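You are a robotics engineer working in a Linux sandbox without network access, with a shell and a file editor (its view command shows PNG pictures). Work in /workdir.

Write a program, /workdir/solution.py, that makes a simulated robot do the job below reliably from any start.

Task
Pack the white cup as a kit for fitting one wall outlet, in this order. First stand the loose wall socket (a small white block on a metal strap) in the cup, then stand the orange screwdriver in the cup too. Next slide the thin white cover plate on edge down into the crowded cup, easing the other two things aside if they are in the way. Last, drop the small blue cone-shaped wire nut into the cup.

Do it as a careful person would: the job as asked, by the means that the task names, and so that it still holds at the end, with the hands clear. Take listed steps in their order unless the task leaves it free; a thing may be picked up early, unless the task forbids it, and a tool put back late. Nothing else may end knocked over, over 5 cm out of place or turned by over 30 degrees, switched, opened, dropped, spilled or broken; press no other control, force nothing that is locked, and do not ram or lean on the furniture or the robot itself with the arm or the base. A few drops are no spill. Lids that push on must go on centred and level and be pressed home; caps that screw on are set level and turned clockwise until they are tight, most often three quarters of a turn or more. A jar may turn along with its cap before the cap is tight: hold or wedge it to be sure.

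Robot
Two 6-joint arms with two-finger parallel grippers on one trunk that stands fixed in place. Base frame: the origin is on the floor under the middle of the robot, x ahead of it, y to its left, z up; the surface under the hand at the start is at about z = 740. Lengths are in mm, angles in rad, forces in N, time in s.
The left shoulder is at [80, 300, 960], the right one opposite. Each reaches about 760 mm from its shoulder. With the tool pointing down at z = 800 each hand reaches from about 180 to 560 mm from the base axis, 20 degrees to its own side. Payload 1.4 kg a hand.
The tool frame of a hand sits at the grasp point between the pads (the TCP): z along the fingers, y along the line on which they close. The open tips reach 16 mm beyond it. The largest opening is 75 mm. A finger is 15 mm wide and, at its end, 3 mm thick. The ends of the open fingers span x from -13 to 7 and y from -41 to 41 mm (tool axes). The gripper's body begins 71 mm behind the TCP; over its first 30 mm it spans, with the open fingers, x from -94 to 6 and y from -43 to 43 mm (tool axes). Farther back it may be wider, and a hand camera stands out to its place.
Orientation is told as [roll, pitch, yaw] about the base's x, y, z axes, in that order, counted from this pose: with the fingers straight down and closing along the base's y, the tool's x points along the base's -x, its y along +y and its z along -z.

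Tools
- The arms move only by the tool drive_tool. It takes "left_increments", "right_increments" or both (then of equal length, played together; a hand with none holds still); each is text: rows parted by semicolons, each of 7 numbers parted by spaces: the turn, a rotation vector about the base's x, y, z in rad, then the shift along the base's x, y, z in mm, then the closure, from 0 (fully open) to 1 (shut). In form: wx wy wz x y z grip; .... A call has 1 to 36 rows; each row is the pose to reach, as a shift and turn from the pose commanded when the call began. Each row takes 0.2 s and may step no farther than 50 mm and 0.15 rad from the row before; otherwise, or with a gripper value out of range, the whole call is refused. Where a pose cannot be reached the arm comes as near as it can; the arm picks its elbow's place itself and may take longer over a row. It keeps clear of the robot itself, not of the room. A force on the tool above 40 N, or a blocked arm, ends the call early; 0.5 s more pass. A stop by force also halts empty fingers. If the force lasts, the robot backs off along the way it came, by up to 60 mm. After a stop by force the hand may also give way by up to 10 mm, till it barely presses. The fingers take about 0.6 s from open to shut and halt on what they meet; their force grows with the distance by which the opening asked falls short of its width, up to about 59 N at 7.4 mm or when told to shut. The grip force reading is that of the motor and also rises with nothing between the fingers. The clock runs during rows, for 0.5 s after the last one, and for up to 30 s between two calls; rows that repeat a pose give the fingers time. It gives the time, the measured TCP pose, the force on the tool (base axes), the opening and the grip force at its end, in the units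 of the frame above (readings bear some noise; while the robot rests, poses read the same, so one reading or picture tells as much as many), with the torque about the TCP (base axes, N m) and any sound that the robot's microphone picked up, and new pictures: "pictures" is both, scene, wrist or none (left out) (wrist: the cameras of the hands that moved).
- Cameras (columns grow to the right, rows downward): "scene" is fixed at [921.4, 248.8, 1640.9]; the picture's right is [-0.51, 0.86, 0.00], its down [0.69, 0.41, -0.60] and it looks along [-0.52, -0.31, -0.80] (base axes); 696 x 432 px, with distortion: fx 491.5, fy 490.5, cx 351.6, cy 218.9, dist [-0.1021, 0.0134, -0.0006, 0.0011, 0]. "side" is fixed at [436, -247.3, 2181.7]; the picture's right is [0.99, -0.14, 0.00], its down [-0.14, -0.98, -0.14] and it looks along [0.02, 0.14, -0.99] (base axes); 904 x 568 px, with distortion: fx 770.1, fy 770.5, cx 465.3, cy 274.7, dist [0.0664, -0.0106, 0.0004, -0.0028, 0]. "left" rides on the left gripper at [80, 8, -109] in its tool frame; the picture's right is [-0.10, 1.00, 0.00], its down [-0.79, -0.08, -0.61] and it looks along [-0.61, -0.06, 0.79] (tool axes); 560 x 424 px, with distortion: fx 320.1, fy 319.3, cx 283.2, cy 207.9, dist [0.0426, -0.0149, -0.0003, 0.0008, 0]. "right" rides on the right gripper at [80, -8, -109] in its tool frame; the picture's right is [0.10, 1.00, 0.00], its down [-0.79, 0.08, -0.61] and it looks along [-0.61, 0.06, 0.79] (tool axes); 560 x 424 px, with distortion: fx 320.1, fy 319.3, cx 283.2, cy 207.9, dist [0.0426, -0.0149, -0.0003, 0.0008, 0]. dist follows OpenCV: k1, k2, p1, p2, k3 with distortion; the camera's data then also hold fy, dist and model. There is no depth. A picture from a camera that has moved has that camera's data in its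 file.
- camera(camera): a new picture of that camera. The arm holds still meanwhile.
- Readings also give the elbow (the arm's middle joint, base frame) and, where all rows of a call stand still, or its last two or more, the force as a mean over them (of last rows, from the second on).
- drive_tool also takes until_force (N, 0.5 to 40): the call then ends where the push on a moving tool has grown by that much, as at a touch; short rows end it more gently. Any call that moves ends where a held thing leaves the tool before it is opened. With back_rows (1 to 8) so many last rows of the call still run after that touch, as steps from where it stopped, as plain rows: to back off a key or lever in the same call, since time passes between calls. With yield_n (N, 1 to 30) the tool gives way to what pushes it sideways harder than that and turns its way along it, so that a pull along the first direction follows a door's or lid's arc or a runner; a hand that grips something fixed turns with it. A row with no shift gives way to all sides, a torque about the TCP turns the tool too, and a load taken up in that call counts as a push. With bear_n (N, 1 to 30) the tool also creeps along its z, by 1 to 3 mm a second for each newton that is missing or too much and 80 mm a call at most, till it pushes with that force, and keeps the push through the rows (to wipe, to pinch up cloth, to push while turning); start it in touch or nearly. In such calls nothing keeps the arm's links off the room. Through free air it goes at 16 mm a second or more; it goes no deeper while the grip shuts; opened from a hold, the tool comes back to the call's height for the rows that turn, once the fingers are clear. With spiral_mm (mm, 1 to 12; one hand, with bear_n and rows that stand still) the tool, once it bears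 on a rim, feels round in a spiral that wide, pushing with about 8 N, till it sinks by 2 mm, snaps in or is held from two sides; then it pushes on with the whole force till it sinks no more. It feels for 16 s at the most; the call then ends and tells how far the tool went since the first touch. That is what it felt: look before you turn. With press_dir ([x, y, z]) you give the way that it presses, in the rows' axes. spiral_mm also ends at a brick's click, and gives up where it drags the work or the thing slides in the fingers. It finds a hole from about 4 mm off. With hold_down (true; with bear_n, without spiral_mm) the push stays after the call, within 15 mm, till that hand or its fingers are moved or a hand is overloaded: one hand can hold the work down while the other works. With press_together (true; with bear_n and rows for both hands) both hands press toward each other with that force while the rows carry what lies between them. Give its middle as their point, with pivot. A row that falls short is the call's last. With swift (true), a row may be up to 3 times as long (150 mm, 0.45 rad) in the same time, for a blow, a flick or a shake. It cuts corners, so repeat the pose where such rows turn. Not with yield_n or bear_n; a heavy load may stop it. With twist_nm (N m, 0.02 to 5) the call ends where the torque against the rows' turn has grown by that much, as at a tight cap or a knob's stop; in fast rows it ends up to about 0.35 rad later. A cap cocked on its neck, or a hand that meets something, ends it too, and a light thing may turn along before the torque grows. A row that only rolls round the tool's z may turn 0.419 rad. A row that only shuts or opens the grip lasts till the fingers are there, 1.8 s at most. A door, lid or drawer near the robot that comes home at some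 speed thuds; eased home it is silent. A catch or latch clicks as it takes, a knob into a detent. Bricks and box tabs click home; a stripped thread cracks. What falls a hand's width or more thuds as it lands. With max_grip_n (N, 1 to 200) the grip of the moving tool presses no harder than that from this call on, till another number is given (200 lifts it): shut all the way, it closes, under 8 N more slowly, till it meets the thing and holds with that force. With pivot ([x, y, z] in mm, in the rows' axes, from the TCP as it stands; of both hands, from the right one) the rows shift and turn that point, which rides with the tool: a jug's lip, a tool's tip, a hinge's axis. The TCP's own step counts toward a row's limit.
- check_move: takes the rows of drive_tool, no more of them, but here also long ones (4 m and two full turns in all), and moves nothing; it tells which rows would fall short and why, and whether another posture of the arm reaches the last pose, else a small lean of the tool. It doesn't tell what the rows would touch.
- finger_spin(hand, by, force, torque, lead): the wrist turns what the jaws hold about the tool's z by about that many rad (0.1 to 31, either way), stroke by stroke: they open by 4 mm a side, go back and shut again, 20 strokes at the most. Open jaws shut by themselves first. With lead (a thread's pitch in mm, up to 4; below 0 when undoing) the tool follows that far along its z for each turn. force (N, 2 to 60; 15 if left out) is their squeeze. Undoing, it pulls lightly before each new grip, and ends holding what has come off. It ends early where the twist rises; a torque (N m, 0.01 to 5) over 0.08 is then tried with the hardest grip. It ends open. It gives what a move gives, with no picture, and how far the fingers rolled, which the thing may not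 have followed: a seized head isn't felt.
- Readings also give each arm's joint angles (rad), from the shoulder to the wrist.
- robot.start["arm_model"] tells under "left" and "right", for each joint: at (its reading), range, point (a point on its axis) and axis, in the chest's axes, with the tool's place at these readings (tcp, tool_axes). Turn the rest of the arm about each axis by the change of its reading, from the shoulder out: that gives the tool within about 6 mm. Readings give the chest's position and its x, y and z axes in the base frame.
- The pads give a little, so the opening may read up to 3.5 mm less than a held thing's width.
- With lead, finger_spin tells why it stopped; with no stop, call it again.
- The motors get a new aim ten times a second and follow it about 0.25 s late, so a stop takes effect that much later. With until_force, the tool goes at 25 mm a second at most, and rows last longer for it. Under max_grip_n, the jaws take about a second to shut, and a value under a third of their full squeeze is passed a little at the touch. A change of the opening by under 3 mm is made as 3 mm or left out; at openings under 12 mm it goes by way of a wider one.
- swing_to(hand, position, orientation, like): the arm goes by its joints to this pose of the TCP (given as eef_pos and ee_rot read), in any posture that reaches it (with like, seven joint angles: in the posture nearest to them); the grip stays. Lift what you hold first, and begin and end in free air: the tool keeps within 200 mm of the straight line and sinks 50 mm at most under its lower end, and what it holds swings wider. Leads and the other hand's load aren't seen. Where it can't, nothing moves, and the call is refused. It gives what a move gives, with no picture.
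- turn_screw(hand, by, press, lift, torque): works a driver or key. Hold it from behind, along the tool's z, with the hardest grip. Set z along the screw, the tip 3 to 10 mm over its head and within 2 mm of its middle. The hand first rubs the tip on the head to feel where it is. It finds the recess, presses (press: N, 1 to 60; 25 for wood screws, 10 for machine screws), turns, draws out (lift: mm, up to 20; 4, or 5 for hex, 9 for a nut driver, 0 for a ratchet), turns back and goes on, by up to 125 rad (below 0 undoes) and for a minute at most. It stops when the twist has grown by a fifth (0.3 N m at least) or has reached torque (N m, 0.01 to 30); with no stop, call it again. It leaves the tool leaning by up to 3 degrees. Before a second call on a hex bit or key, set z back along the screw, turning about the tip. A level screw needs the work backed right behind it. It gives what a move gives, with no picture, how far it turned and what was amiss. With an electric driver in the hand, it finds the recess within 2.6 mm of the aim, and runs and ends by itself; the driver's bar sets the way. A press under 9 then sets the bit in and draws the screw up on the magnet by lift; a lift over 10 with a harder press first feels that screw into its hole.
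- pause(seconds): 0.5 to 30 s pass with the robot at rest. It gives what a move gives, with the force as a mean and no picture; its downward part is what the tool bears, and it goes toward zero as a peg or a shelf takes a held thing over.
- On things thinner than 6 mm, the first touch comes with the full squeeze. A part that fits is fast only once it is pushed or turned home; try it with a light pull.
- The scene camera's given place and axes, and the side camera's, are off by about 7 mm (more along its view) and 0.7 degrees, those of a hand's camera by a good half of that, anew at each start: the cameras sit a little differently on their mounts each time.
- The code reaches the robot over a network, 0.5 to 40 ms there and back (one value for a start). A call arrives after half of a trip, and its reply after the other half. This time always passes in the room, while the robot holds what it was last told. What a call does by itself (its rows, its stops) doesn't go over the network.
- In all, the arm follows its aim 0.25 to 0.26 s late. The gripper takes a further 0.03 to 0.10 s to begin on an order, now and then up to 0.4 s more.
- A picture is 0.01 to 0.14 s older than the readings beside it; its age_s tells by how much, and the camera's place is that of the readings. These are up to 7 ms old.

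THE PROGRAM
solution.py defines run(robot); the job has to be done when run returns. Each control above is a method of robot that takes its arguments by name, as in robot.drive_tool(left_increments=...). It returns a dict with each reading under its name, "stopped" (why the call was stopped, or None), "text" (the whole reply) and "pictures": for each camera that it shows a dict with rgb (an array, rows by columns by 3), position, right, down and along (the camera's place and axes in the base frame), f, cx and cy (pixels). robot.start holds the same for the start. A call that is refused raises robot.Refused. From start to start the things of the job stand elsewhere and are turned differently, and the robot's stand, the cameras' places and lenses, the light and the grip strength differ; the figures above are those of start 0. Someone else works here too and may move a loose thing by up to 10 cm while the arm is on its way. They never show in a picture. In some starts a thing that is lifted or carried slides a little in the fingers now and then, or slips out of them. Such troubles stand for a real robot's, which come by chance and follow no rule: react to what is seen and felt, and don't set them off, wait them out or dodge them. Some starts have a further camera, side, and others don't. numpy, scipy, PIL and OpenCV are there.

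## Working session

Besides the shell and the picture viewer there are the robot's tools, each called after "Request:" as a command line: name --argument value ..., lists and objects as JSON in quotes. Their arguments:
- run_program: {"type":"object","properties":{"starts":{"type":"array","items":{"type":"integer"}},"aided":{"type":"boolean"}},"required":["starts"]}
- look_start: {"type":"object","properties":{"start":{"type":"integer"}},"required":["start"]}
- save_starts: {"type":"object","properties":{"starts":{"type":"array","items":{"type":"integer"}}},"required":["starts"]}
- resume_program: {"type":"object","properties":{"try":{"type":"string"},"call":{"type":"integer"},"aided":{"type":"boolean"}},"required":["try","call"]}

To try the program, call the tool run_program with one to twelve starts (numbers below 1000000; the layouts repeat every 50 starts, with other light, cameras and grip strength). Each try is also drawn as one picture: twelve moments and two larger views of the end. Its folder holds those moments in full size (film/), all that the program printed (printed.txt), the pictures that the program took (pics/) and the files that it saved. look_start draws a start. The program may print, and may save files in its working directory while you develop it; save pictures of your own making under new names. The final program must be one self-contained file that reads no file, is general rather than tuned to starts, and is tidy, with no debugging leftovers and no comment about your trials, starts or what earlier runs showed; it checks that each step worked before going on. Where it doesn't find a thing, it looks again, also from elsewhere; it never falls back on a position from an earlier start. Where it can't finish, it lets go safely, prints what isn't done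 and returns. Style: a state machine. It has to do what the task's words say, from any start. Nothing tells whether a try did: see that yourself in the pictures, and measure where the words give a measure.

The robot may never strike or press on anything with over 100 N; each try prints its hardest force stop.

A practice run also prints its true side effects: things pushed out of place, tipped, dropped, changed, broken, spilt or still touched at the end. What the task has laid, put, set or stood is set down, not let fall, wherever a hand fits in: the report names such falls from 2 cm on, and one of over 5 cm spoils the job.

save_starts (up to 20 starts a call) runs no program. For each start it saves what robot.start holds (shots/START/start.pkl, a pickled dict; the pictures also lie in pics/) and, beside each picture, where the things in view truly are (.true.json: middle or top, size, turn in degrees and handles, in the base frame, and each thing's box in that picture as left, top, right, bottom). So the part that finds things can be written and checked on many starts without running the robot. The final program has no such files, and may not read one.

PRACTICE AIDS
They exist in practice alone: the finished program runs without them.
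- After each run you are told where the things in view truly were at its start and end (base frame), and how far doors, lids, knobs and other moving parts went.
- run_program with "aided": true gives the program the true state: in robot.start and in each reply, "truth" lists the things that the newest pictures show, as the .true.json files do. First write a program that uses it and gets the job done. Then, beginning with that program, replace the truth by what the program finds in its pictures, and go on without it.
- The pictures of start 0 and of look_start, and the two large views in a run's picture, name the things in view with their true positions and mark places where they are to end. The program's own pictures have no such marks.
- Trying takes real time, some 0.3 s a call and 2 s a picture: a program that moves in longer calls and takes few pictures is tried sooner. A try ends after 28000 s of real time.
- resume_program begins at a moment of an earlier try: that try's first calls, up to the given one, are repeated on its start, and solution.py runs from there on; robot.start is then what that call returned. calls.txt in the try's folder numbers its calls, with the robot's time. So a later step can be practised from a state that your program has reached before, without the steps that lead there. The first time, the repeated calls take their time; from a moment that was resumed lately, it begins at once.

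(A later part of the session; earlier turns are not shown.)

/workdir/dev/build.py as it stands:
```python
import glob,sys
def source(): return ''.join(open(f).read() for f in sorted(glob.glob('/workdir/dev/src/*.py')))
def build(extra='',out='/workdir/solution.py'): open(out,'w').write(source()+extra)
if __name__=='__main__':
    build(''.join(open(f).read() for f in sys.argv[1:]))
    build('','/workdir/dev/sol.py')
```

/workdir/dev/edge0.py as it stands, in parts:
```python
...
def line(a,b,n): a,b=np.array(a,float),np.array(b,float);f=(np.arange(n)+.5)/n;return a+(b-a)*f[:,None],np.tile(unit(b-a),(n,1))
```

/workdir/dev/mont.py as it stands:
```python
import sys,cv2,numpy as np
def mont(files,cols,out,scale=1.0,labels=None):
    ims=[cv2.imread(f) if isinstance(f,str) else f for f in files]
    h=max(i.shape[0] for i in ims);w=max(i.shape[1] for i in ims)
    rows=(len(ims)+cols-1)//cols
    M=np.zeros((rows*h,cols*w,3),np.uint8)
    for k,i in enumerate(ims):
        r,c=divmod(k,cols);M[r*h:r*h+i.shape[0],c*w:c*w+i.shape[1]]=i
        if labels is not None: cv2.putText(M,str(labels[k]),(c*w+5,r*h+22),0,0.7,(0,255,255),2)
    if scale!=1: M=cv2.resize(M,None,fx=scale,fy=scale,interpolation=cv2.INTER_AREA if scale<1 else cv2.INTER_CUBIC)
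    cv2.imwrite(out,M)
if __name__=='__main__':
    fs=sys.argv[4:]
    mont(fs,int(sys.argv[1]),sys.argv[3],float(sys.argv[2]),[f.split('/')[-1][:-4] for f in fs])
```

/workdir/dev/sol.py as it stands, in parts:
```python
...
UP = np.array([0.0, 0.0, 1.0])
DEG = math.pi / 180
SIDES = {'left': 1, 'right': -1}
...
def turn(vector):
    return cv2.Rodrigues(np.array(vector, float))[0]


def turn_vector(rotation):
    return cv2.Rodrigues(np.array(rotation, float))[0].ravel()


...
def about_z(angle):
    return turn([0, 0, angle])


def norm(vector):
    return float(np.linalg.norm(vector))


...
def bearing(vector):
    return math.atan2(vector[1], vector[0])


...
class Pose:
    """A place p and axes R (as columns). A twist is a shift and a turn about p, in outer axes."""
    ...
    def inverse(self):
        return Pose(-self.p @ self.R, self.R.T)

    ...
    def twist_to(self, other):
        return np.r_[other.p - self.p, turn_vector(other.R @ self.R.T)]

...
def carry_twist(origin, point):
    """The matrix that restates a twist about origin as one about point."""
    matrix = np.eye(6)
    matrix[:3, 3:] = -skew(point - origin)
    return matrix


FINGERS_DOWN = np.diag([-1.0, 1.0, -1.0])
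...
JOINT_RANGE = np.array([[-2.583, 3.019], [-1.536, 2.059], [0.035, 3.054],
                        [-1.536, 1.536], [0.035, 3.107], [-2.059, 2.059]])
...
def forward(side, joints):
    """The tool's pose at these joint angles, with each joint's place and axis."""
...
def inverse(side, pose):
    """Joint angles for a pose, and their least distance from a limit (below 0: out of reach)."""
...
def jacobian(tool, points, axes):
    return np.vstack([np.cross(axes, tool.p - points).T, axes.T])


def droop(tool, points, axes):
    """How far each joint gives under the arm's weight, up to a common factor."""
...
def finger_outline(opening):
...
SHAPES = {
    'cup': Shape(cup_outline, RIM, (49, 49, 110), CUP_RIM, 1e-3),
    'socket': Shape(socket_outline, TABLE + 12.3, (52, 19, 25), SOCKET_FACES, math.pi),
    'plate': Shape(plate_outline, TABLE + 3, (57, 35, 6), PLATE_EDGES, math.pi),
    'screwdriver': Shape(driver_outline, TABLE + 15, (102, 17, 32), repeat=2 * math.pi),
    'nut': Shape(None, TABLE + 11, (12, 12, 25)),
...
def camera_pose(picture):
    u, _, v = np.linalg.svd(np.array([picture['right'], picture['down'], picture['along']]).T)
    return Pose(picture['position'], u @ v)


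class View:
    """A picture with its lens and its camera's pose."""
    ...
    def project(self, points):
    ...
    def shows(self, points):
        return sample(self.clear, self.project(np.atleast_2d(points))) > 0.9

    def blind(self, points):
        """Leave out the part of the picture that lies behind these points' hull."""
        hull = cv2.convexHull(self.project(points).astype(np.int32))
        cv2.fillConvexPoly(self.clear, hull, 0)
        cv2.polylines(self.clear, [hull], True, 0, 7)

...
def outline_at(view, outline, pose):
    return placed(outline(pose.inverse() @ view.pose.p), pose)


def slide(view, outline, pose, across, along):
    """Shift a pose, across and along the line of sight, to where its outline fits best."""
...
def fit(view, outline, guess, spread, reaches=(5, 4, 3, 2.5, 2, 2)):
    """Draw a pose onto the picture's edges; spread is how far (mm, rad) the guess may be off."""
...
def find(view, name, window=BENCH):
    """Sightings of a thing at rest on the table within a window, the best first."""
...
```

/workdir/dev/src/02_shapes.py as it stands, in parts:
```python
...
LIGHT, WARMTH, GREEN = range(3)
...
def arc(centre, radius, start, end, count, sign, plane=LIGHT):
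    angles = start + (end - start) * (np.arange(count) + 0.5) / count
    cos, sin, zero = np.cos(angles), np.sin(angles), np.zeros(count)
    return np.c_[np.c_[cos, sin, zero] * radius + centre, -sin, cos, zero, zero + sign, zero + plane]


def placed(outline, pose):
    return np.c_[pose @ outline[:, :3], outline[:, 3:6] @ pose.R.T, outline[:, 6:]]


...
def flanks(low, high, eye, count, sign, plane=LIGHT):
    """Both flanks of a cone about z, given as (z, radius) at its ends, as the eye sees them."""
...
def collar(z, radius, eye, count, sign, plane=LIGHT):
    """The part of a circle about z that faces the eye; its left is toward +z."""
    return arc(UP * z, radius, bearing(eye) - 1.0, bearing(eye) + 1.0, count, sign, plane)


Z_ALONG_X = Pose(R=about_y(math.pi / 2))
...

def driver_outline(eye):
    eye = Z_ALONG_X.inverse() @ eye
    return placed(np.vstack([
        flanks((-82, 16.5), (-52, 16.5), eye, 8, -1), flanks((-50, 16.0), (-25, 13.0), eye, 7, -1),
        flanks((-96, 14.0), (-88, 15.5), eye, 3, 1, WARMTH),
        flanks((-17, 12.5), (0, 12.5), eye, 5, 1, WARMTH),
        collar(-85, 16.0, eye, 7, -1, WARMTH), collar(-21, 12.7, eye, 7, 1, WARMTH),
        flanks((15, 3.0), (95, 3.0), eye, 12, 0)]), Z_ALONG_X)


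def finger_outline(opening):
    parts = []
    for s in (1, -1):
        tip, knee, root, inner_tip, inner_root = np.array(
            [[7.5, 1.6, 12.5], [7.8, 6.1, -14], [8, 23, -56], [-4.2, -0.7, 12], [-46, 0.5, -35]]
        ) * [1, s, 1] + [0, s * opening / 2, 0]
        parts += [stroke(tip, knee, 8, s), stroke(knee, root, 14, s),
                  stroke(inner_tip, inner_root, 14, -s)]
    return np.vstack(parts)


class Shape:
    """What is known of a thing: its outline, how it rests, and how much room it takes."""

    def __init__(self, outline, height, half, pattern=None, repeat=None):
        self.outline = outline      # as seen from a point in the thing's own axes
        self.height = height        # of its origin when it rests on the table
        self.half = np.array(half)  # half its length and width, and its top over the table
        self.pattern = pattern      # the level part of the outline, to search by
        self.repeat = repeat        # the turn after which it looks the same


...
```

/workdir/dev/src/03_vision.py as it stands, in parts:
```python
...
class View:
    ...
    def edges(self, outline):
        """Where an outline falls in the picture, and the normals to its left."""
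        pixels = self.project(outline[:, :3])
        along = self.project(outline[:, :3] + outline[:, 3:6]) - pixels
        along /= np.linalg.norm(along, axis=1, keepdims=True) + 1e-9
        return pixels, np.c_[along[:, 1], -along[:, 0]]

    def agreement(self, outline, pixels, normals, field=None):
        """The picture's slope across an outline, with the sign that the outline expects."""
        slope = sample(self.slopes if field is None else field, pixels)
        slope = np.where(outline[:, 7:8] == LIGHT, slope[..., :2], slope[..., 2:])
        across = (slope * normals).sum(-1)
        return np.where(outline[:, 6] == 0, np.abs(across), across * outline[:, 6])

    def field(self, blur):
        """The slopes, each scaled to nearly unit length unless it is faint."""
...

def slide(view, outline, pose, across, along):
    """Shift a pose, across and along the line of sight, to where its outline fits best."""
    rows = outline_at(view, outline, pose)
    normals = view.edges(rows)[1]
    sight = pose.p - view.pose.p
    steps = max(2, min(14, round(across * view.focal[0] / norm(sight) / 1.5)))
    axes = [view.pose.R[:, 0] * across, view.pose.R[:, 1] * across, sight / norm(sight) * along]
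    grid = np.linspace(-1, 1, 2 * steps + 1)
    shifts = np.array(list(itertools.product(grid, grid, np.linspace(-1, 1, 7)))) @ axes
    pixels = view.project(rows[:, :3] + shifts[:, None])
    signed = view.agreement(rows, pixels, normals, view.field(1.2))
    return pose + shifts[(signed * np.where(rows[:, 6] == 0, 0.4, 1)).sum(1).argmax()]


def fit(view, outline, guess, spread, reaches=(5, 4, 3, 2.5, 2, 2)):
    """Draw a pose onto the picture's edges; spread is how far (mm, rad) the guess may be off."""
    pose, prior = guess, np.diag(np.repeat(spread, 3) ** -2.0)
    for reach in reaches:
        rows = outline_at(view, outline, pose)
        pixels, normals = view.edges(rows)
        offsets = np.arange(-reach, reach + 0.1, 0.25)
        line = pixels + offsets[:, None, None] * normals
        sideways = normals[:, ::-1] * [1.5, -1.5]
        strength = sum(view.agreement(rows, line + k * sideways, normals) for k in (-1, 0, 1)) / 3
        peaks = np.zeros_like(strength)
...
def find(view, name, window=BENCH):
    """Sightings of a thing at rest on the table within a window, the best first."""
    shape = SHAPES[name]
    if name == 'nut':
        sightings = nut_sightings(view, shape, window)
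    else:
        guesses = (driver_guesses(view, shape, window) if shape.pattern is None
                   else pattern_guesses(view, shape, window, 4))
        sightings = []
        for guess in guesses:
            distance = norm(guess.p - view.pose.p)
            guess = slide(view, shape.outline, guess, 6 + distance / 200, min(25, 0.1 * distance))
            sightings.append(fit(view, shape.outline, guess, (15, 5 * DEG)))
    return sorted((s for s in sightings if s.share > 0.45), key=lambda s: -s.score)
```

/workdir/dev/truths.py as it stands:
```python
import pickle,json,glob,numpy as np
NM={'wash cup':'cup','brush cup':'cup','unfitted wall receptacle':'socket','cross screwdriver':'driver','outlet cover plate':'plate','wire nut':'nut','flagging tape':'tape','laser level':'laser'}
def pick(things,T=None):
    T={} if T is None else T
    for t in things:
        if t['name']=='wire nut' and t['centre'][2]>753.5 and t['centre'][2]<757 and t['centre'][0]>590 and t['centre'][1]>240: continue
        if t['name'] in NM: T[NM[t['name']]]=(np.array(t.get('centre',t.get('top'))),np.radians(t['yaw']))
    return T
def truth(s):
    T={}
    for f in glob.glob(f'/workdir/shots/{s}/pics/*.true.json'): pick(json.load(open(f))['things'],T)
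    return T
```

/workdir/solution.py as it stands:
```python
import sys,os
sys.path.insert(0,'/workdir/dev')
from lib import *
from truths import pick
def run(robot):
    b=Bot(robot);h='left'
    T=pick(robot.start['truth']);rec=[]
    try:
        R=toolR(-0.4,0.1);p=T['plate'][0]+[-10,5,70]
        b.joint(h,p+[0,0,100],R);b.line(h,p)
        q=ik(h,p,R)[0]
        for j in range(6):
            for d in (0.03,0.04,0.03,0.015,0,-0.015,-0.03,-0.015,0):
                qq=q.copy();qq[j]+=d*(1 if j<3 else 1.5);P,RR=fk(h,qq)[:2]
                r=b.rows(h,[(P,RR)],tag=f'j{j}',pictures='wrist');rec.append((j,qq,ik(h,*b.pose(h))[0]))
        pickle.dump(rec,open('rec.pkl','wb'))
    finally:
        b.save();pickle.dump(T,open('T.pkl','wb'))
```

View /workdir/dev/m1.png

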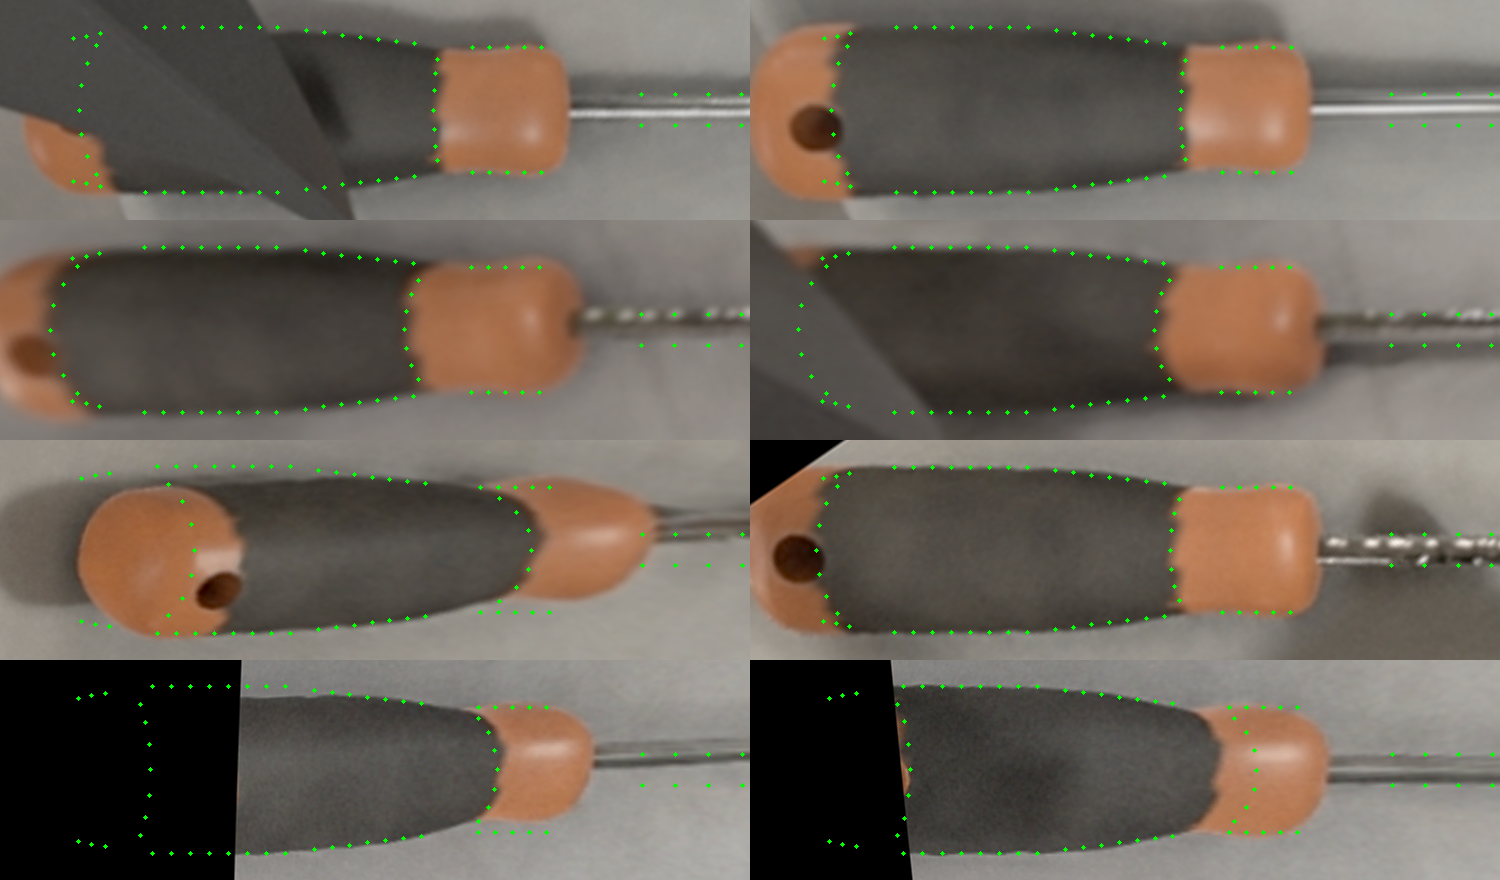

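```bash
cd /workdir/dev/src; cat > 04_bench.py <<'E'


# ------------------------------------------------------------------------- what is known so far

# An arm's errors: six joint offsets, a shift of the whole arm, and how much it droops.
ERROR_MEAN = np.r_[np.zeros(6), 2.0, 0.0, 3.5, 0.06]
ERROR_SPREAD = np.r_[np.array([0.6, 0.7, 0.6, 2.6, 1.8, 2.3]) * DEG, 3.0, 3.0, 3.0, 0.05]
LOOK_NOISE = np.diag([0.9, 0.9, 0.9, 0.3 * DEG, 0.3 * DEG, 0.3 * DEG]) ** 2
HOME_LEVERS = {side: jacobian(*forward(side, inverse(side, Pose([395, 300 * s, 885],
                                                                FINGERS_DOWN))[0]))[:3]
               for side, s in SIDES.items()}


class Bench:
    """A Kalman filter over both arms' errors and the places (x, y, yaw) of the resting things."""

    def __init__(self):
        self.slots = {side: np.arange(10) + 10 * k for k, side in enumerate(SIDES)}
        self.slots.update({name: np.arange(3) + 20 + 3 * k for k, name in enumerate(SHAPES)})
        self.state = np.r_[ERROR_MEAN, ERROR_MEAN, np.zeros(3 * len(SHAPES))]
        self.covariance = np.diag(np.r_[ERROR_SPREAD, ERROR_SPREAD, np.ones(3 * len(SHAPES))] ** 2)
        self.known = set()
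        self.clutter = []

    def errors(self, side, joints):
        """What the joints' readings lack, and the shift of the whole arm."""
        error = self.state[self.slots[side]]
        return (error[:6] + error[9] * droop(*forward(side, joints)),
                error[6:9] - HOME_LEVERS[side] @ error[:6])

    def true_pose(self, side, read):
        joints = inverse(side, read)[0]
        offsets, shift = self.errors(side, joints)
        return forward(side, joints + offsets)[0] + shift

    def joints_for(self, side, pose):
        """The joint readings that put the tool truly at a pose, and their margin of reach."""
        offsets, shift = self.errors(side, inverse(side, pose)[0])
        joints, margin = inverse(side, pose + -shift)
        joints = joints - offsets
        return joints, min(margin + 0.03, (joints - JOINT_RANGE[:, 0]).min(),
                           (JOINT_RANGE[:, 1] - joints).min()) if margin > 0 else margin

    def pose(self, name):
        x, y, yaw = self.state[self.slots[name]]
        return Pose([x, y, SHAPES[name].height], about_z(yaw))

    def put(self, name, pose, spread=20.0):
        """Take it that a thing lies about here, whatever was known of it."""
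        slot = self.slots[name]
        self.state[slot] = *pose.p[:2], bearing(pose.R[:, 0])
        self.covariance[slot, :] = self.covariance[:, slot] = 0
        self.covariance[slot, slot] = np.array([spread, spread, spread / 50]) ** 2
        self.known.add(name)

    def observe(self, name, sighting, side, read):
        """Take in a hand camera's sighting. Tells whether it suits a thing at rest on the table."""
        before = self.state.copy(), self.covariance.copy(), set(self.known)
        if name in self.known and self.update(name, sighting, side, read, 30):
            return True
        self.put(name, sighting.pose, 40.0)
        if self.update(name, sighting, side, read, 45):
            return True
        self.state, self.covariance, self.known = before
        return False

    def update(self, name, sighting, side, read, gate):
        slot, seen = self.slots[name], sighting.pose
        yaw = self.state[slot[2]]
        if SHAPES[name].repeat:
            period = SHAPES[name].repeat
            self.state[slot[2]] += period * round((bearing(seen.R[:, 0]) - yaw) / period)
        tool, points, axes = forward(side, inverse(side, read)[0])
        levers = jacobian(tool, points, axes)
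        effect = np.c_[levers, np.eye(6, 3), levers @ droop(tool, points, axes)]
        effect[:3, :6] -= HOME_LEVERS[side]
        carry = carry_twist(tool.p, seen.p)
        design = np.zeros((6, len(self.state)))
        design[:, self.slots[side]] = -carry @ effect
        design[[0, 1, 5], slot] = 1
        surprise = self.pose(name).twist_to(seen)
        noise = 2 * sighting.covariance + carry @ LOOK_NOISE @ carry.T
        expected = design @ self.covariance @ design.T + noise
        misfit = surprise @ np.linalg.solve(expected, surprise)
        if misfit > gate:
            return False
        expected += noise * max(0.0, misfit / 10 - 1)
        gain = self.covariance @ design.T @ np.linalg.inv(expected)
        self.state += gain @ surprise
        self.covariance -= gain @ design @ self.covariance
        self.covariance = (self.covariance + self.covariance.T) / 2
        return True
E
cat > /workdir/dev/t_kf.py <<'E'
import sys,pickle,time;sys.path.insert(0,'/workdir/dev')
import build;build.build('','/workdir/dev/sol.py')
from sol import *
from mont import mont
import lib
V,off=pickle.load(open('dev/fing.pkl','rb'))
np.set_printoptions(precision=1,suppress=True,linewidth=200)
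N={'cup':'cup','socket':'socket','plate':'plate','screwdriver':'driver','nut':'nut'}
def blindg(v,tool,op):
    for s in(1,-1): v.blind(tool@(np.array([[8,1.6,14],[8,6,-14],[8,25,-56],[8,25,-70],[-60,0,-50],[-4,-.6,13],[7,-.2,14]])*[1,s,1]+[0,s*op/2,0]))
    v.blind(tool@np.array([[8,60,-62],[8,-60,-62],[-50,60,-56],[-50,-60,-56],[8,60,-100],[8,-60,-100]]))
ims=[]
for s in map(int,sys.argv[1:]):
    T=pickle.load(open(f'runs/004_start{s}/T.pkl','rb'));last=None;B=Bench();DV=[]
    for tag,r in pickle.load(open(f'runs/004_start{s}/log.pkl','rb')):
        if 'left_eef_pos' in r: last=r
        for h in SIDES:
            pic=(r.get('pictures') or {}).get(h)
            if not pic: continue
            read=Pose(*lib.pose(last,h));nom=read.inverse()@camera_pose(pic)
            def mk(mount):
                tool=B.true_pose(h,read);v=View(pic,tool@mount);blindg(v,tool,last[h+'_opening']);return v
            if last[h+'_opening']>70:
                v=View(pic,nom);f=finger_outline(last[h+'_opening']);ol=lambda eye:f
                g=slide(v,ol,Pose(),11,10);S=fit(v,ol,g,(6,.4*DEG));m=S.pose.inverse()@nom
                ms='mount %.2f %s %s'%(S.score,m.p-nom.p-off[(s,h)][:3],np.degrees(turn_vector(m.R@nom.R.T)-off[(s,h)][3:]/100))
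            else: ms=''
            mount=Pose(nom.p+off[(s,h)][:3],turn(off[(s,h)][3:]/100)@nom.R)
            out=''
            if tag=='driver': DV.append((pic,read,mount))
            for n in ('plate','socket','cup'):
                v=mk(mount);P=T[N[n]][0]
                if not v.shows(np.r_[P[:2],SHAPES[n].height])[0]: continue
                S=find(v,n,np.array([P[:2]-60,P[:2]+60]))
                if S and S[0].score>.62:
                    pre=(S[0].pose.p-B.pose(n).p) if n in B.known else None
                    ok=B.observe(n,S[0],h,read);out+=' | %s %.2f %s pre %s'%(n[:3],S[0].score,'' if ok else 'REJ',pre)
                else: out+=' | %s MISS %.2f'%(n[:3],S[0].score if S else 0)
            print(s,h[0],tag,ms,out)
    print({n:B.pose(n).p[:2]-T[N[n]][0][:2] for n in B.known},[np.r_[np.degrees(B.state[k:k+6]),B.state[k+6:k+10]] for k in(0,10)])
    pickle.dump([(pic,B.true_pose('right',read)@m) for pic,read,m in DV],open(f'/tmp/dv{s}.pkl','wb'))
E
cd /workdir; time python3 dev/t_kf.py 7 17
```

```text
7 l start mount 0.91 [-0.7  0.6  0.4] [0.  0.5 0.2]  | pla 0.89  pre None | soc 0.87  pre None
7 r start mount 0.77 [-1.2 -0.3 -0.4] [ 0.1  0.6 -0.3] 
7 l survey mount 0.93 [-1.   1.1  0.2] [0.1 0.5 0.3]  | pla 0.89  pre [-0.4 -9.4 -1.3] | soc 0.89  pre [ 0.6 -0.5 -0.1]
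7 r survey mount 0.86 [-1.3  0.2  0.4] [-0.   0.6 -0.1] 
7 l survey mount 0.86 [-1.3  0.7  0.2] [0.1 0.5 0.2]  | pla 0.89  pre [-0.6  0.  -0.8] | soc 0.85  pre [ 0.8  2.5 -2.6] | cup 0.81  pre None
7 l closed   | soc 0.86  pre [ 1.8  2.6 -3.3]
7 l survey mount 0.82 [-1.2  0.8  0.8] [0.2 0.4 0.2]  | pla 0.87  pre [-0.4 -1.   1.1]
7 l socket mount 0.90 [0.7 1.6 0.7] [0.2 0.5 0.2]  | soc 0.91  pre [1.2 2.1 2.1]
7 l socket mount 0.83 [-0.   0.8  0.2] [0.4 0.5 0.2]  | soc 0.71  pre [ 0.3 -0.9  0.4]
7 l socket mount 0.77 [-1.5  3.  -0. ] [0.1 0.5 0.2]  | soc 0.86  pre [-1.7  1.1 -3.7]
7 l nut mount 0.92 [-0.1  0.6  0.7] [0.1 0.4 0.2]  | pla 0.90  pre [ 1.3  1.4 -1.1] | soc 0.83  pre [ 3.6  5.1 -1.7]
7 l nut mount 0.35 [0.9 2.7 1.2] [-0.2 -0.1  0.4] 
7 l plate mount 0.79 [-0.5  3.2 -0.2] [0.2 0.3 0.2]  | pla 0.90  pre [-1.2  2.1 -0.9]
7 l plate mount 0.84 [-0.8  1.8  1. ] [0.  0.3 0.3]  | pla 0.75  pre [-2.9  2.4  3.8]
7 l plate mount 0.76 [-0.6  2.2  0.5] [-0.   0.4  0.1]  | pla 0.85  pre [-0.4  1.3  3.3] | cup MISS 0.17
7 l cup mount 0.87 [-0.9  1.1  0.6] [0.1 0.4 0.3]  | cup 0.82  pre [2.8 3.1 1.1]
7 l cup mount 0.86 [-0.6  1.2  0.5] [0.1 0.4 0.4]  | cup 0.82  pre [-2.  -1.4  0.1]
7 r survey mount 0.91 [-0.8  0.2  0.7] [-0.   0.4 -0. ]  | soc 0.81  pre [-31.  -17.6 -12.3]
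7 r closed   | pla 0.90  pre [-3.1  1.7 -5.9] | soc 0.85  pre [ 9.7 15.7 -9.3]
7 r survey mount 0.83 [-1.3 -0.5  0.6] [-0.1  0.4 -0.2]  | pla 0.89  pre [-3.2  0.3 -1.2]
7 r plate mount 0.90 [-1.9 -0.7  0.6] [-0.1  0.5 -0.1]  | pla 0.88  pre [-0.1  0.   6.2]
7 r plate mount 0.86 [-1.8 -0.7  1.2] [0.  0.3 0. ]  | pla 0.88  pre [ 0.3 -1.5  1.6] | soc 0.69  pre [ 6.5 13.9 -6. ]
7 r plate mount 0.92 [-0.8  0.1  0.8] [-0.1  0.7  0. ]  | pla 0.90  pre [0.7 0.8 3.1] | cup MISS 0.32
7 r driver mount 0.90 [ 0.7 -2.4  0.1] [-0.2  0.7 -0.1] 
7 r driver mount 0.80 [-0.2 -0.1  0.2] [-0.1  0.5  0.2] 
7 r cup mount 0.82 [-1.2 -1.   0.5] [-0.2  0.3 -0.2]  | cup 0.79  pre [-0.3 -0.6 -1.4]
7 r cup mount 0.89 [-0.9 -0.3  0.1] [-0.2  0.4 -0.1]  | cup 0.81  pre [-0.6 -1.2  0.9]
{'socket': array([-4.4, -5. ]), 'plate': array([0.8, 0.4]), 'cup': array([0.4, 1.1])} [array([ 0.2, -0.4, -0.5, -4.5, -1.4,  2.2,  1.2,  0.1,  3.3,  0. ]), array([-0.2, -0.1, -0.6, -2.1,  0.1,  2.7,  2.7, -0. ,  3.6,  0. ])]
17 l start mount 0.85 [-0.4 -0.2  0.3] [-0.1  0.2 -0.2]  | soc MISS 0.42
17 r start mount 0.67 [-0.4  0.4  0.1] [0.1 0.2 0.1] 
17 l survey mount 0.88 [-1.  -0.5  0.6] [-0.1  0.3 -0.1]  | pla 0.92  pre None
17 r survey mount 0.80 [-0.6  0.4  0.1] [-0.   0.3  0.1] 
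17 l survey mount 0.90 [-0.9  0.3  0.3] [-0.   0.4 -0.1]  | pla 0.92  pre [-5.6 -7.5 -0.6] | soc 0.95  pre None
17 l closed   | pla 0.92  pre [-0.5 -1.5  0.9] | soc 0.90  pre [-0.7 -1.1  0.8]
17 l survey mount 0.73 [-1.  -0.2  0.5] [-0.   0.4 -0.1]  | soc 0.92  pre [ 4.5 -0.6 -3.2] | cup 0.63  pre None
17 l socket mount 0.82 [0.2 0.7 0.4] [-0.1  0.3 -0.1]  | pla 0.90  pre [-3.3 -8.  -1. ] | soc MISS 0.59
17 l socket mount 0.82 [-0.4  0.3  0.6] [ 0.   0.2 -0.1]  | soc 0.88  pre [-1.8 -0.6  0.9]
17 l socket mount 0.76 [-0.1 -0.5 -0.1] [-0.1  0.2 -0.2]  | soc 0.71  pre [ 1.4  0.3 -2.1]
17 l nut mount 0.85 [-0.2 -0.2  0.6] [-0.1  0.3 -0.2]  | pla 0.92  pre [ 1.9 -1.1  3.2] | soc 0.87  pre [-2.  -1.3  3.4]
17 l nut mount 0.86 [ 0.2 -0.3  0.9] [-0.   0.3 -0.1]  | pla 0.79  pre [ 0.6 -0.4  3.3] | soc MISS 0.43
17 l plate mount 0.92 [-0.7  0.1 -0.1] [-0.1  0.3 -0.1]  | pla 0.92  pre [-0.5 -0.4  0.6]
17 l plate mount 0.92 [-0.8 -0.5 -0.5] [-0.   0.3 -0.1]  | pla 0.92  pre [-0.6 -0.1 -0.2]
17 l plate mount 0.46 [0.9 1.3 1. ] [-0.2 -0.   0.1]  | pla 0.93  pre [-1.8 -1.1  0.5]
17 l cup mount 0.70 [0.1 0.6 0.1] [ 0.   0.2 -0. ]  | cup 0.82  pre [ 4.7 -7.8  1.3]
17 l cup mount 0.79 [-0.4  0.9  0.2] [-0.1  0.3 -0. ]  | cup 0.71  pre [ 0.5 -2.9  0.5]
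17 r survey mount 0.94 [-0.8  0.4  0.2] [-0.   0.5  0. ]  | pla 0.93  pre [18.6 24.3 15.7] | soc 0.88  pre [ 4.2  8.2 -5.2] | cup 0.87  pre [ 5.6 -2.3 -2.6]
17 r closed   | pla 0.93  pre [-1.9  3.3  2.5] | soc 0.82  pre [-0.9  5.3 -0.5]
17 r survey mount 0.85 [-1.1  0.4  0.1] [-0.   0.3  0.1]  | cup 0.83  pre [ 0.7 -4.5  0.4]
17 r plate mount 0.90 [-1.9  0.3 -0.2] [-0.1  0.4  0. ]  | pla 0.90  pre [-3.8  3.5  6.9] | soc MISS 0.45
17 r plate mount 0.95 [-0.3 -0.8 -0.1] [ 0.   0.4 -0. ]  | pla 0.92  pre [1.3 2.8 4.4]
17 r plate mount 0.82 [-2.1  0.7 -0. ] [-0.   0.4  0.2]  | pla 0.92  pre [ 1.7 -0.6  1.5]
17 r driver mount 0.48 [-1.7  0.1  1. ] [ 0.1 -0.1 -0. ]  | pla 0.87  pre [-0.1 -5.9 -0.5]
17 r driver mount 0.67 [-2.1  0.2  1. ] [-0.1  0.2  0. ]  | pla 0.87  pre [ 1.6 -1.  -0.6]
17 r cup mount 0.83 [-1.1  0.6 -0.5] [-0.   0.4  0. ]  | soc 0.71  pre [ 1.7 10.4  0.6] | cup 0.78  pre [-3.4 -0.7  3.9]
17 r cup mount 0.90 [-1.2  0.4 -0.3] [0.1 0.4 0.1]  | pla 0.92  pre [ 1.1 -1.4  1.4] | soc 0.79  pre [ 3.3  1.6 -2.6] | cup 0.82  pre [-1.4 -3.  -0.3]
{'socket': array([-3.9, -2.4]), 'plate': array([-4.1,  1. ]), 'cup': array([-1.9,  0.9])} [array([ 0.5, -0.7,  0.4,  3.6,  0.8, -1. ,  2. , -0.8,  4.8,  0.1]), array([ 0.3, -0.6, -0. ,  4.6, -1.1, -1.8,  2.2,  1. ,  7. ,  0.1])]
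real	0m15.961s
user	0m15.746s
sys	0m0.539s
```

```bash
cd /workdir; python3 dev/t_kf.py 4 13 25 | grep -v mount | cut -c1-250; cat > dev/t_drv2.py <<'E'
import sys,pickle,time;sys.path.insert(0,'/workdir/dev')
import build;build.build('','/workdir/dev/sol.py')
from sol import *
from mont import mont
np.set_printoptions(precision=1,suppress=True,linewidth=200)
ims=[]
for s,i in ((4,1),(13,1),(25,0),(25,1),(7,0),(13,0)):
    pic,cp=pickle.load(open(f'/tmp/dv{s}.pkl','rb'))[i];v=View(pic,cp)
    T=pickle.load(open(f'runs/004_start{s}/T.pkl','rb'))
    P=Pose(T['driver'][0],about_z(T['driver'][1]))
    S=[x for x in find(v,'screwdriver') if x.pose.R[:,0]@P.R[:,0]>.9];F=S[0].pose;print(s,round(S[0].score,2),P.inverse()@F.p,np.degrees(F.R[2,0]))
    a=P.R[:,0];b=np.cross(v.pose.p-P.p,a);b/=norm(b);k=5
    U,W=np.meshgrid(np.arange(-110,110,1/k),np.arange(-22,22,1/k))
    uv=v.project(P.p+U[...,None]*a+W[...,None]*b).astype(np.float32)
    im=cv2.remap((255*(pic['rgb'][:,:,::-1]/255)**.7).astype(np.uint8),uv[...,0],uv[...,1],cv2.INTER_CUBIC)
    for X in outline_at(v,driver_outline,F)[:,:3]:
        d=X-v.pose.p;n=np.cross(a,b);X=v.pose.p+d*((P.p-v.pose.p)@n)/(d@n)-P.p
        cv2.circle(im,(int((X@a+110)*k),int((X@b+22)*k)),2,(0,255,0),-1)
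    for x in range(0,220,10): cv2.line(im,(x*k,0),(x*k,6),(0,255,255))
    ims.append(im)
mont(ims[:4],1,'dev/m1.png')
E
python3 dev/t_drv2.py
```

```text
4 l closed   | pla 0.89  pre [-0.3 -0.9  1.7] | soc 0.87  pre [-0.  -1.6  1.9] | cup 0.88  pre None
4 r closed   | pla 0.92  pre [ 0.9  1.7 -0.6] | cup 0.86  pre [-2.3  0.9  1.7]
{'cup': array([-1.1,  0.5]), 'plate': array([-1.9,  0.4]), 'socket': array([-2.2,  2.1])} [array([ 0.5, -1. ,  0.4, -0.1, -2.1, -2.3,  0.4,  0.7,  4.6,  0.1]), array([-0.2, -0.5, -0.1,  1.2,  0.6, -3. ,  3.6, -0.7,  2.9,  0.1])]
13 l closed   | pla 0.93  pre [-0.7 -0.3 -1.4]
13 r closed   | pla 0.78  pre [ 1.1  3.1 -2.1]
{'cup': array([ 0.1, -0.3]), 'plate': array([-1.8, -0.4]), 'socket': array([-0.6, -0.2])} [array([ 0.3, -0.6,  0.4, -0.6, -0.1,  0.3,  1.3, -0.4,  3.1,  0. ]), array([ 0. ,  0.1, -0.6,  1.8,  0.7, -2.2,  2.6,  0.4,  3.3,  0. ])]
25 l closed   | pla 0.88  pre [-1.   1.1  3.1] | soc 0.89  pre [ 2.3 -1.5 -3.7]
25 r closed   | pla 0.91  pre [0.5 2.  1.1] | soc 0.74  pre [-0.9 -5.1  4.3] | cup MISS 0.20
{'cup': array([-0.7,  0.3]), 'plate': array([-1. , -0.3]), 'socket': array([-1.2,  0.2])} [array([ 0.8, -1. ,  0.2, -1. , -3.3, -0.1,  2.2, -0.3,  7.2,  0.1]), array([ 1. , -0.1, -0.2,  1.5, -2.5, -0.5,  1.9,  0.3,  4.4,  0.1])]
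4 0.69 [-4.1 -2.4  1.8] 8.740241302427227
13 0.75 [-3.  -1.6 -0.6] 1.600070413124801
25 0.81 [ 0.3 -2.7  3.4] 5.780114977661547
25 0.37 [-0.8 -9.4  7.1] 10.74877625834288
7 0.79 [-8.2  0.7 -1.3] 1.8237069993992345
13 0.66 [-18.9  -4.9   9.4] -3.420945204328578
```

View /workdir/dev/m1.png

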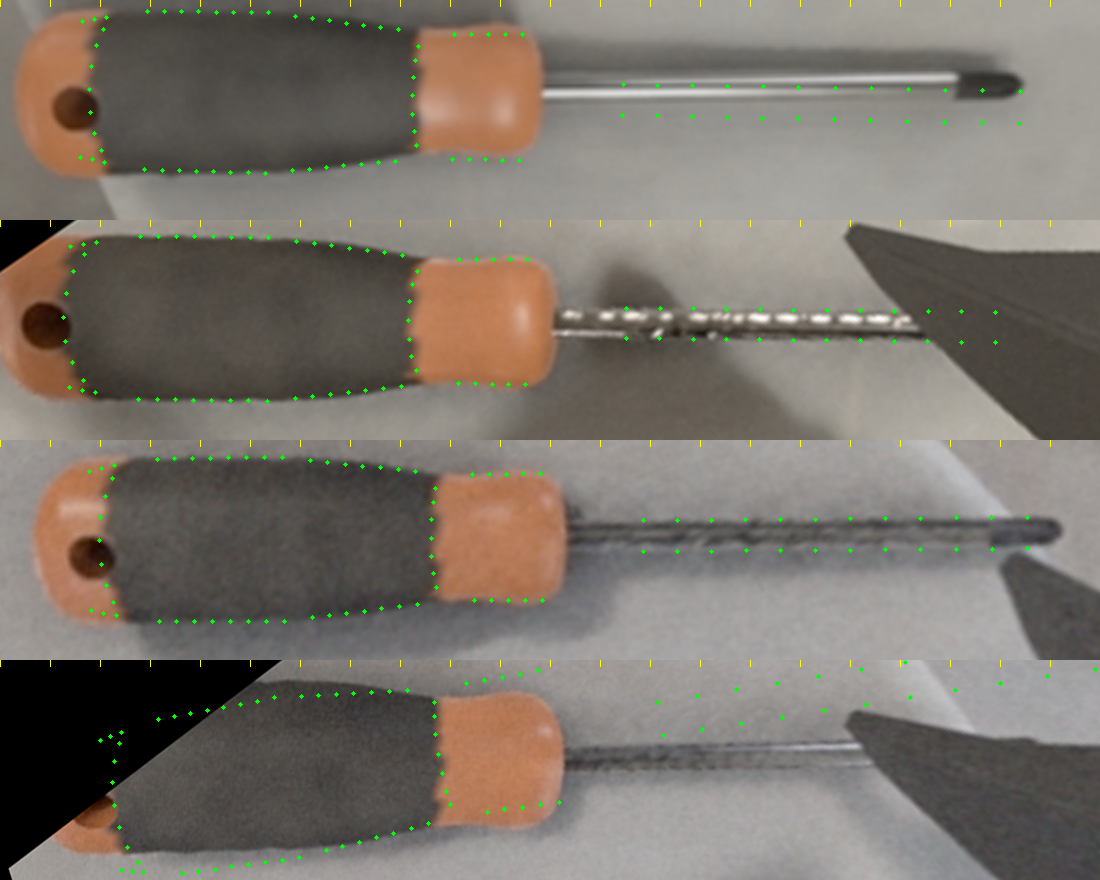

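```bash
cd /workdir; python3 - <<'E'
p='dev/src/02_shapes.py';s=open(p).read()
a=s.index('def driver_outline');b=s.index('def finger_outline')
s=s[:a]+'''def driver_outline(eye):
    eye = Z_ALONG_X.inverse() @ eye
    sight = (eye - [0, 0, -87]) / norm(eye - [0, 0, -87])
    across = np.cross(UP, sight) / norm(np.cross(UP, sight))
    butt = Pose([0, 0, -86.5], np.c_[np.cross(across, sight), across, sight])
    return placed(np.vstack([
        placed(arc([0, 0, 0], 15.8, -0.7, 0.7, 5, 1, WARMTH), butt),
        flanks((-94, 15.2), (-87, 16.4), eye, 2, 1, WARMTH), collar(-86, 16.3, eye, 6, -1, WARMTH),
        flanks((-83, 16.5), (-52, 16.5), eye, 8, -1), flanks((-50, 16.3), (-25, 13.4), eye, 7, -1),
        collar(-22, 13.0, eye, 6, 1, WARMTH), flanks((-18, 12.5), (-2, 12.8), eye, 4, 1, WARMTH),
        flanks((12, 2.8), (85, 2.8), eye, 6, 0), flanks((90, 2.8), (99, 2.6), eye, 3, -1)]),
        Z_ALONG_X)


'''+s[b:]
s=s.replace('''class Shape:''','''def gripper_hulls(opening):
    """Convex parts that together cover what a hand's camera sees of its own gripper."""
    finger = np.array([[8, 1.6, 14], [8, 6, -14], [8, 25, -56], [8, 25, -70], [-60, 0, -50],
                       [-4, -0.6, 13], [7, -0.2, 14]])
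    rail = np.array([[x, y, z] for x, z in ((8, -62), (-50, -56), (8, -100)) for y in (-60, 60)])
    return [rail] + [finger * [1, s, 1] + [0, s * opening / 2, 0] for s in (1, -1)]


class Shape:''')
open(p,'w').write(s)
p='dev/src/03_vision.py';s=open(p).read()
a=s.index('def slide(');b=s.index('def fit(')
s=s[:a]+'''def slide(view, outline, poses, across, along):
    """Of some poses, shifted across and along the line of sight, the one that fits best."""
    sight = poses[0].p - view.pose.p
    steps = max(2, min(10, round(across * view.focal[0] / norm(sight) / 2)))
    axes = [view.pose.R[:, 0] * across, view.pose.R[:, 1] * across, sight / norm(sight) * along]
    grid = np.linspace(-1, 1, 2 * steps + 1)
    shifts = np.array(list(itertools.product(grid, grid, np.linspace(-1, 1, 7)))) @ axes
    scores = []
    for pose in poses:
        rows = outline_at(view, outline, pose)
        pixels = view.project(rows[:, :3] + shifts[:, None])
        signed = view.agreement(rows, pixels, view.edges(rows)[1], view.field(1.3))
        scores.append(signed @ np.where(rows[:, 6] == 0, 0.4, 1))
    which, where = np.unravel_index(np.argmax(scores), np.shape(scores))
    return poses[which] + shifts[where]


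'''+s[b:]
s=s.replace('''def fit(view, outline, guess, spread, reaches=(5, 4, 3, 2.5, 2, 2)):
    """Draw a pose onto the picture's edges; spread is how far (mm, rad) the guess may be off."""
    pose, prior = guess, np.diag(np.repeat(spread, 3) ** -2.0)''','''def fit(view, outline, guess, spread, reaches=(5, 4, 3, 2.5, 2, 2)):
    """Draw a pose onto the picture's edges; spread is how far (mm, degrees) it may be off."""
    pose, prior = guess, np.diag((np.array(spread) * [1, 1, 1, DEG, DEG, DEG]) ** -2.0)''')
s=s.replace('''            guess = slide(view, shape.outline, guess, 6 + distance / 200, min(25, 0.1 * distance))
            sightings.append(fit(view, shape.outline, guess, (15, 5 * DEG)))''','''            yaws = (-8, -4, 0, 4, 8) if shape.pattern is None else (0,)
            guess = slide(view, shape.outline, [Pose(guess.p, about_z(a * DEG) @ guess.R)
                                                for a in yaws], 8, min(25, 0.08 * distance))
            level = fit(view, shape.outline, guess, (10, 10, 5, 1, 1, 6), (5, 4, 3))
            sightings.append(fit(view, shape.outline, level.pose, (15, 15, 15, 5, 5, 5), (3, 2, 2)))''')
open(p,'w').write(s)
E
sed -i 's/g=slide(v,ol,Pose(),11,10);S=fit(v,ol,g,(6,.4\*DEG))/g=slide(v,ol,[Pose()],11,10);S=fit(v,ol,g,(6,6,6,.3,.3,.3))/' dev/t_kf.py
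python3 dev/t_drv2.py; python3 dev/t_find.py 0 20 | cut -c1-300
```

```text
4 0.82 [-5.3 -4.  -5.7] -0.8726460242418955
13 0.74 [-3.3 -1.7 -3.7] 1.001137382222508
25 0.85 [-0.5 -2.7 -2.3] -0.20051471711212668
25 0.77 [-2.5 -3.6  4.3] -0.8603197870800919
7 0.82 [-9.6 -0.1 -5.2] 0.9048834325739414
13 0.83 [-5.1 -2.8 -2.5] -5.701297089315989
60.591225385665894
('cup', 'scene') true [0.46 0.81 0.85 0.87 0.9 ] false [0.36 0.39 0.43] wins 20 []
('socket', 'scene') true [0.   0.8  0.83 0.86 0.89] false [0.55 0.6  0.65] wins 19 [(5, 0, np.float64(0.6), [466, -282, 775])]
('plate', 'scene') true [0.   0.58 0.74 0.85 0.92] false [0.48 0.54 0.84] wins 18 [(10, 0, np.float64(0.84), [378, 3, 710])]
('screwdriver', 'scene') true [0.   0.   0.68 0.79 0.85] false [0.68 0.74 0.87] wins 16 [(4, 0, np.float64(0.71), [323, -322, 735]), (10, 0, np.float64(0.68), [417, -330, 749]), (14, 0, np.float64(0.75), [489, -283, 737]), (16, 0, np.float64(0.87), [483, -200, 734])]
('nut', 'scene') true [0.   0.58 0.62 0.73 0.8 ] false [0.   0.   0.74] wins 19 [(10, 0, 0.74, [559, 200, 751])]
('cup', 'side') true [0.46 0.72 0.84 0.86 0.89] false [0.34 0.37 0.42] wins 20 []
('socket', 'side') true [0.   0.   0.69 0.75 0.81] false [0.53 0.58 0.67] wins 16 [(11, 0, np.float64(0.53), [247, 58, 770]), (12, np.float64(0.64), np.float64(0.67), [365, 216, 716]), (14, 0, np.float64(0.62), [371, 171, 720]), (15, 0, np.float64(0.54), [561, 113, 731])]
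('plate', 'side') true [0.86 0.89 0.91 0.92 0.93] false [0.43 0.48 0.52] wins 20 []
('screwdriver', 'side') true [0.   0.   0.62 0.78 0.87] false [0.61 0.65 0.72] wins 16 [(5, np.float64(0.61), np.float64(0.72), [420, -456, 744]), (11, 0, np.float64(0.51), [281, -234, 737]), (14, 0, np.float64(0.47), [477, -252, 738])]
('nut', 'side') true [0.   0.   0.4  0.49 0.72] false [0. 0. 0.] wins 17 []
```

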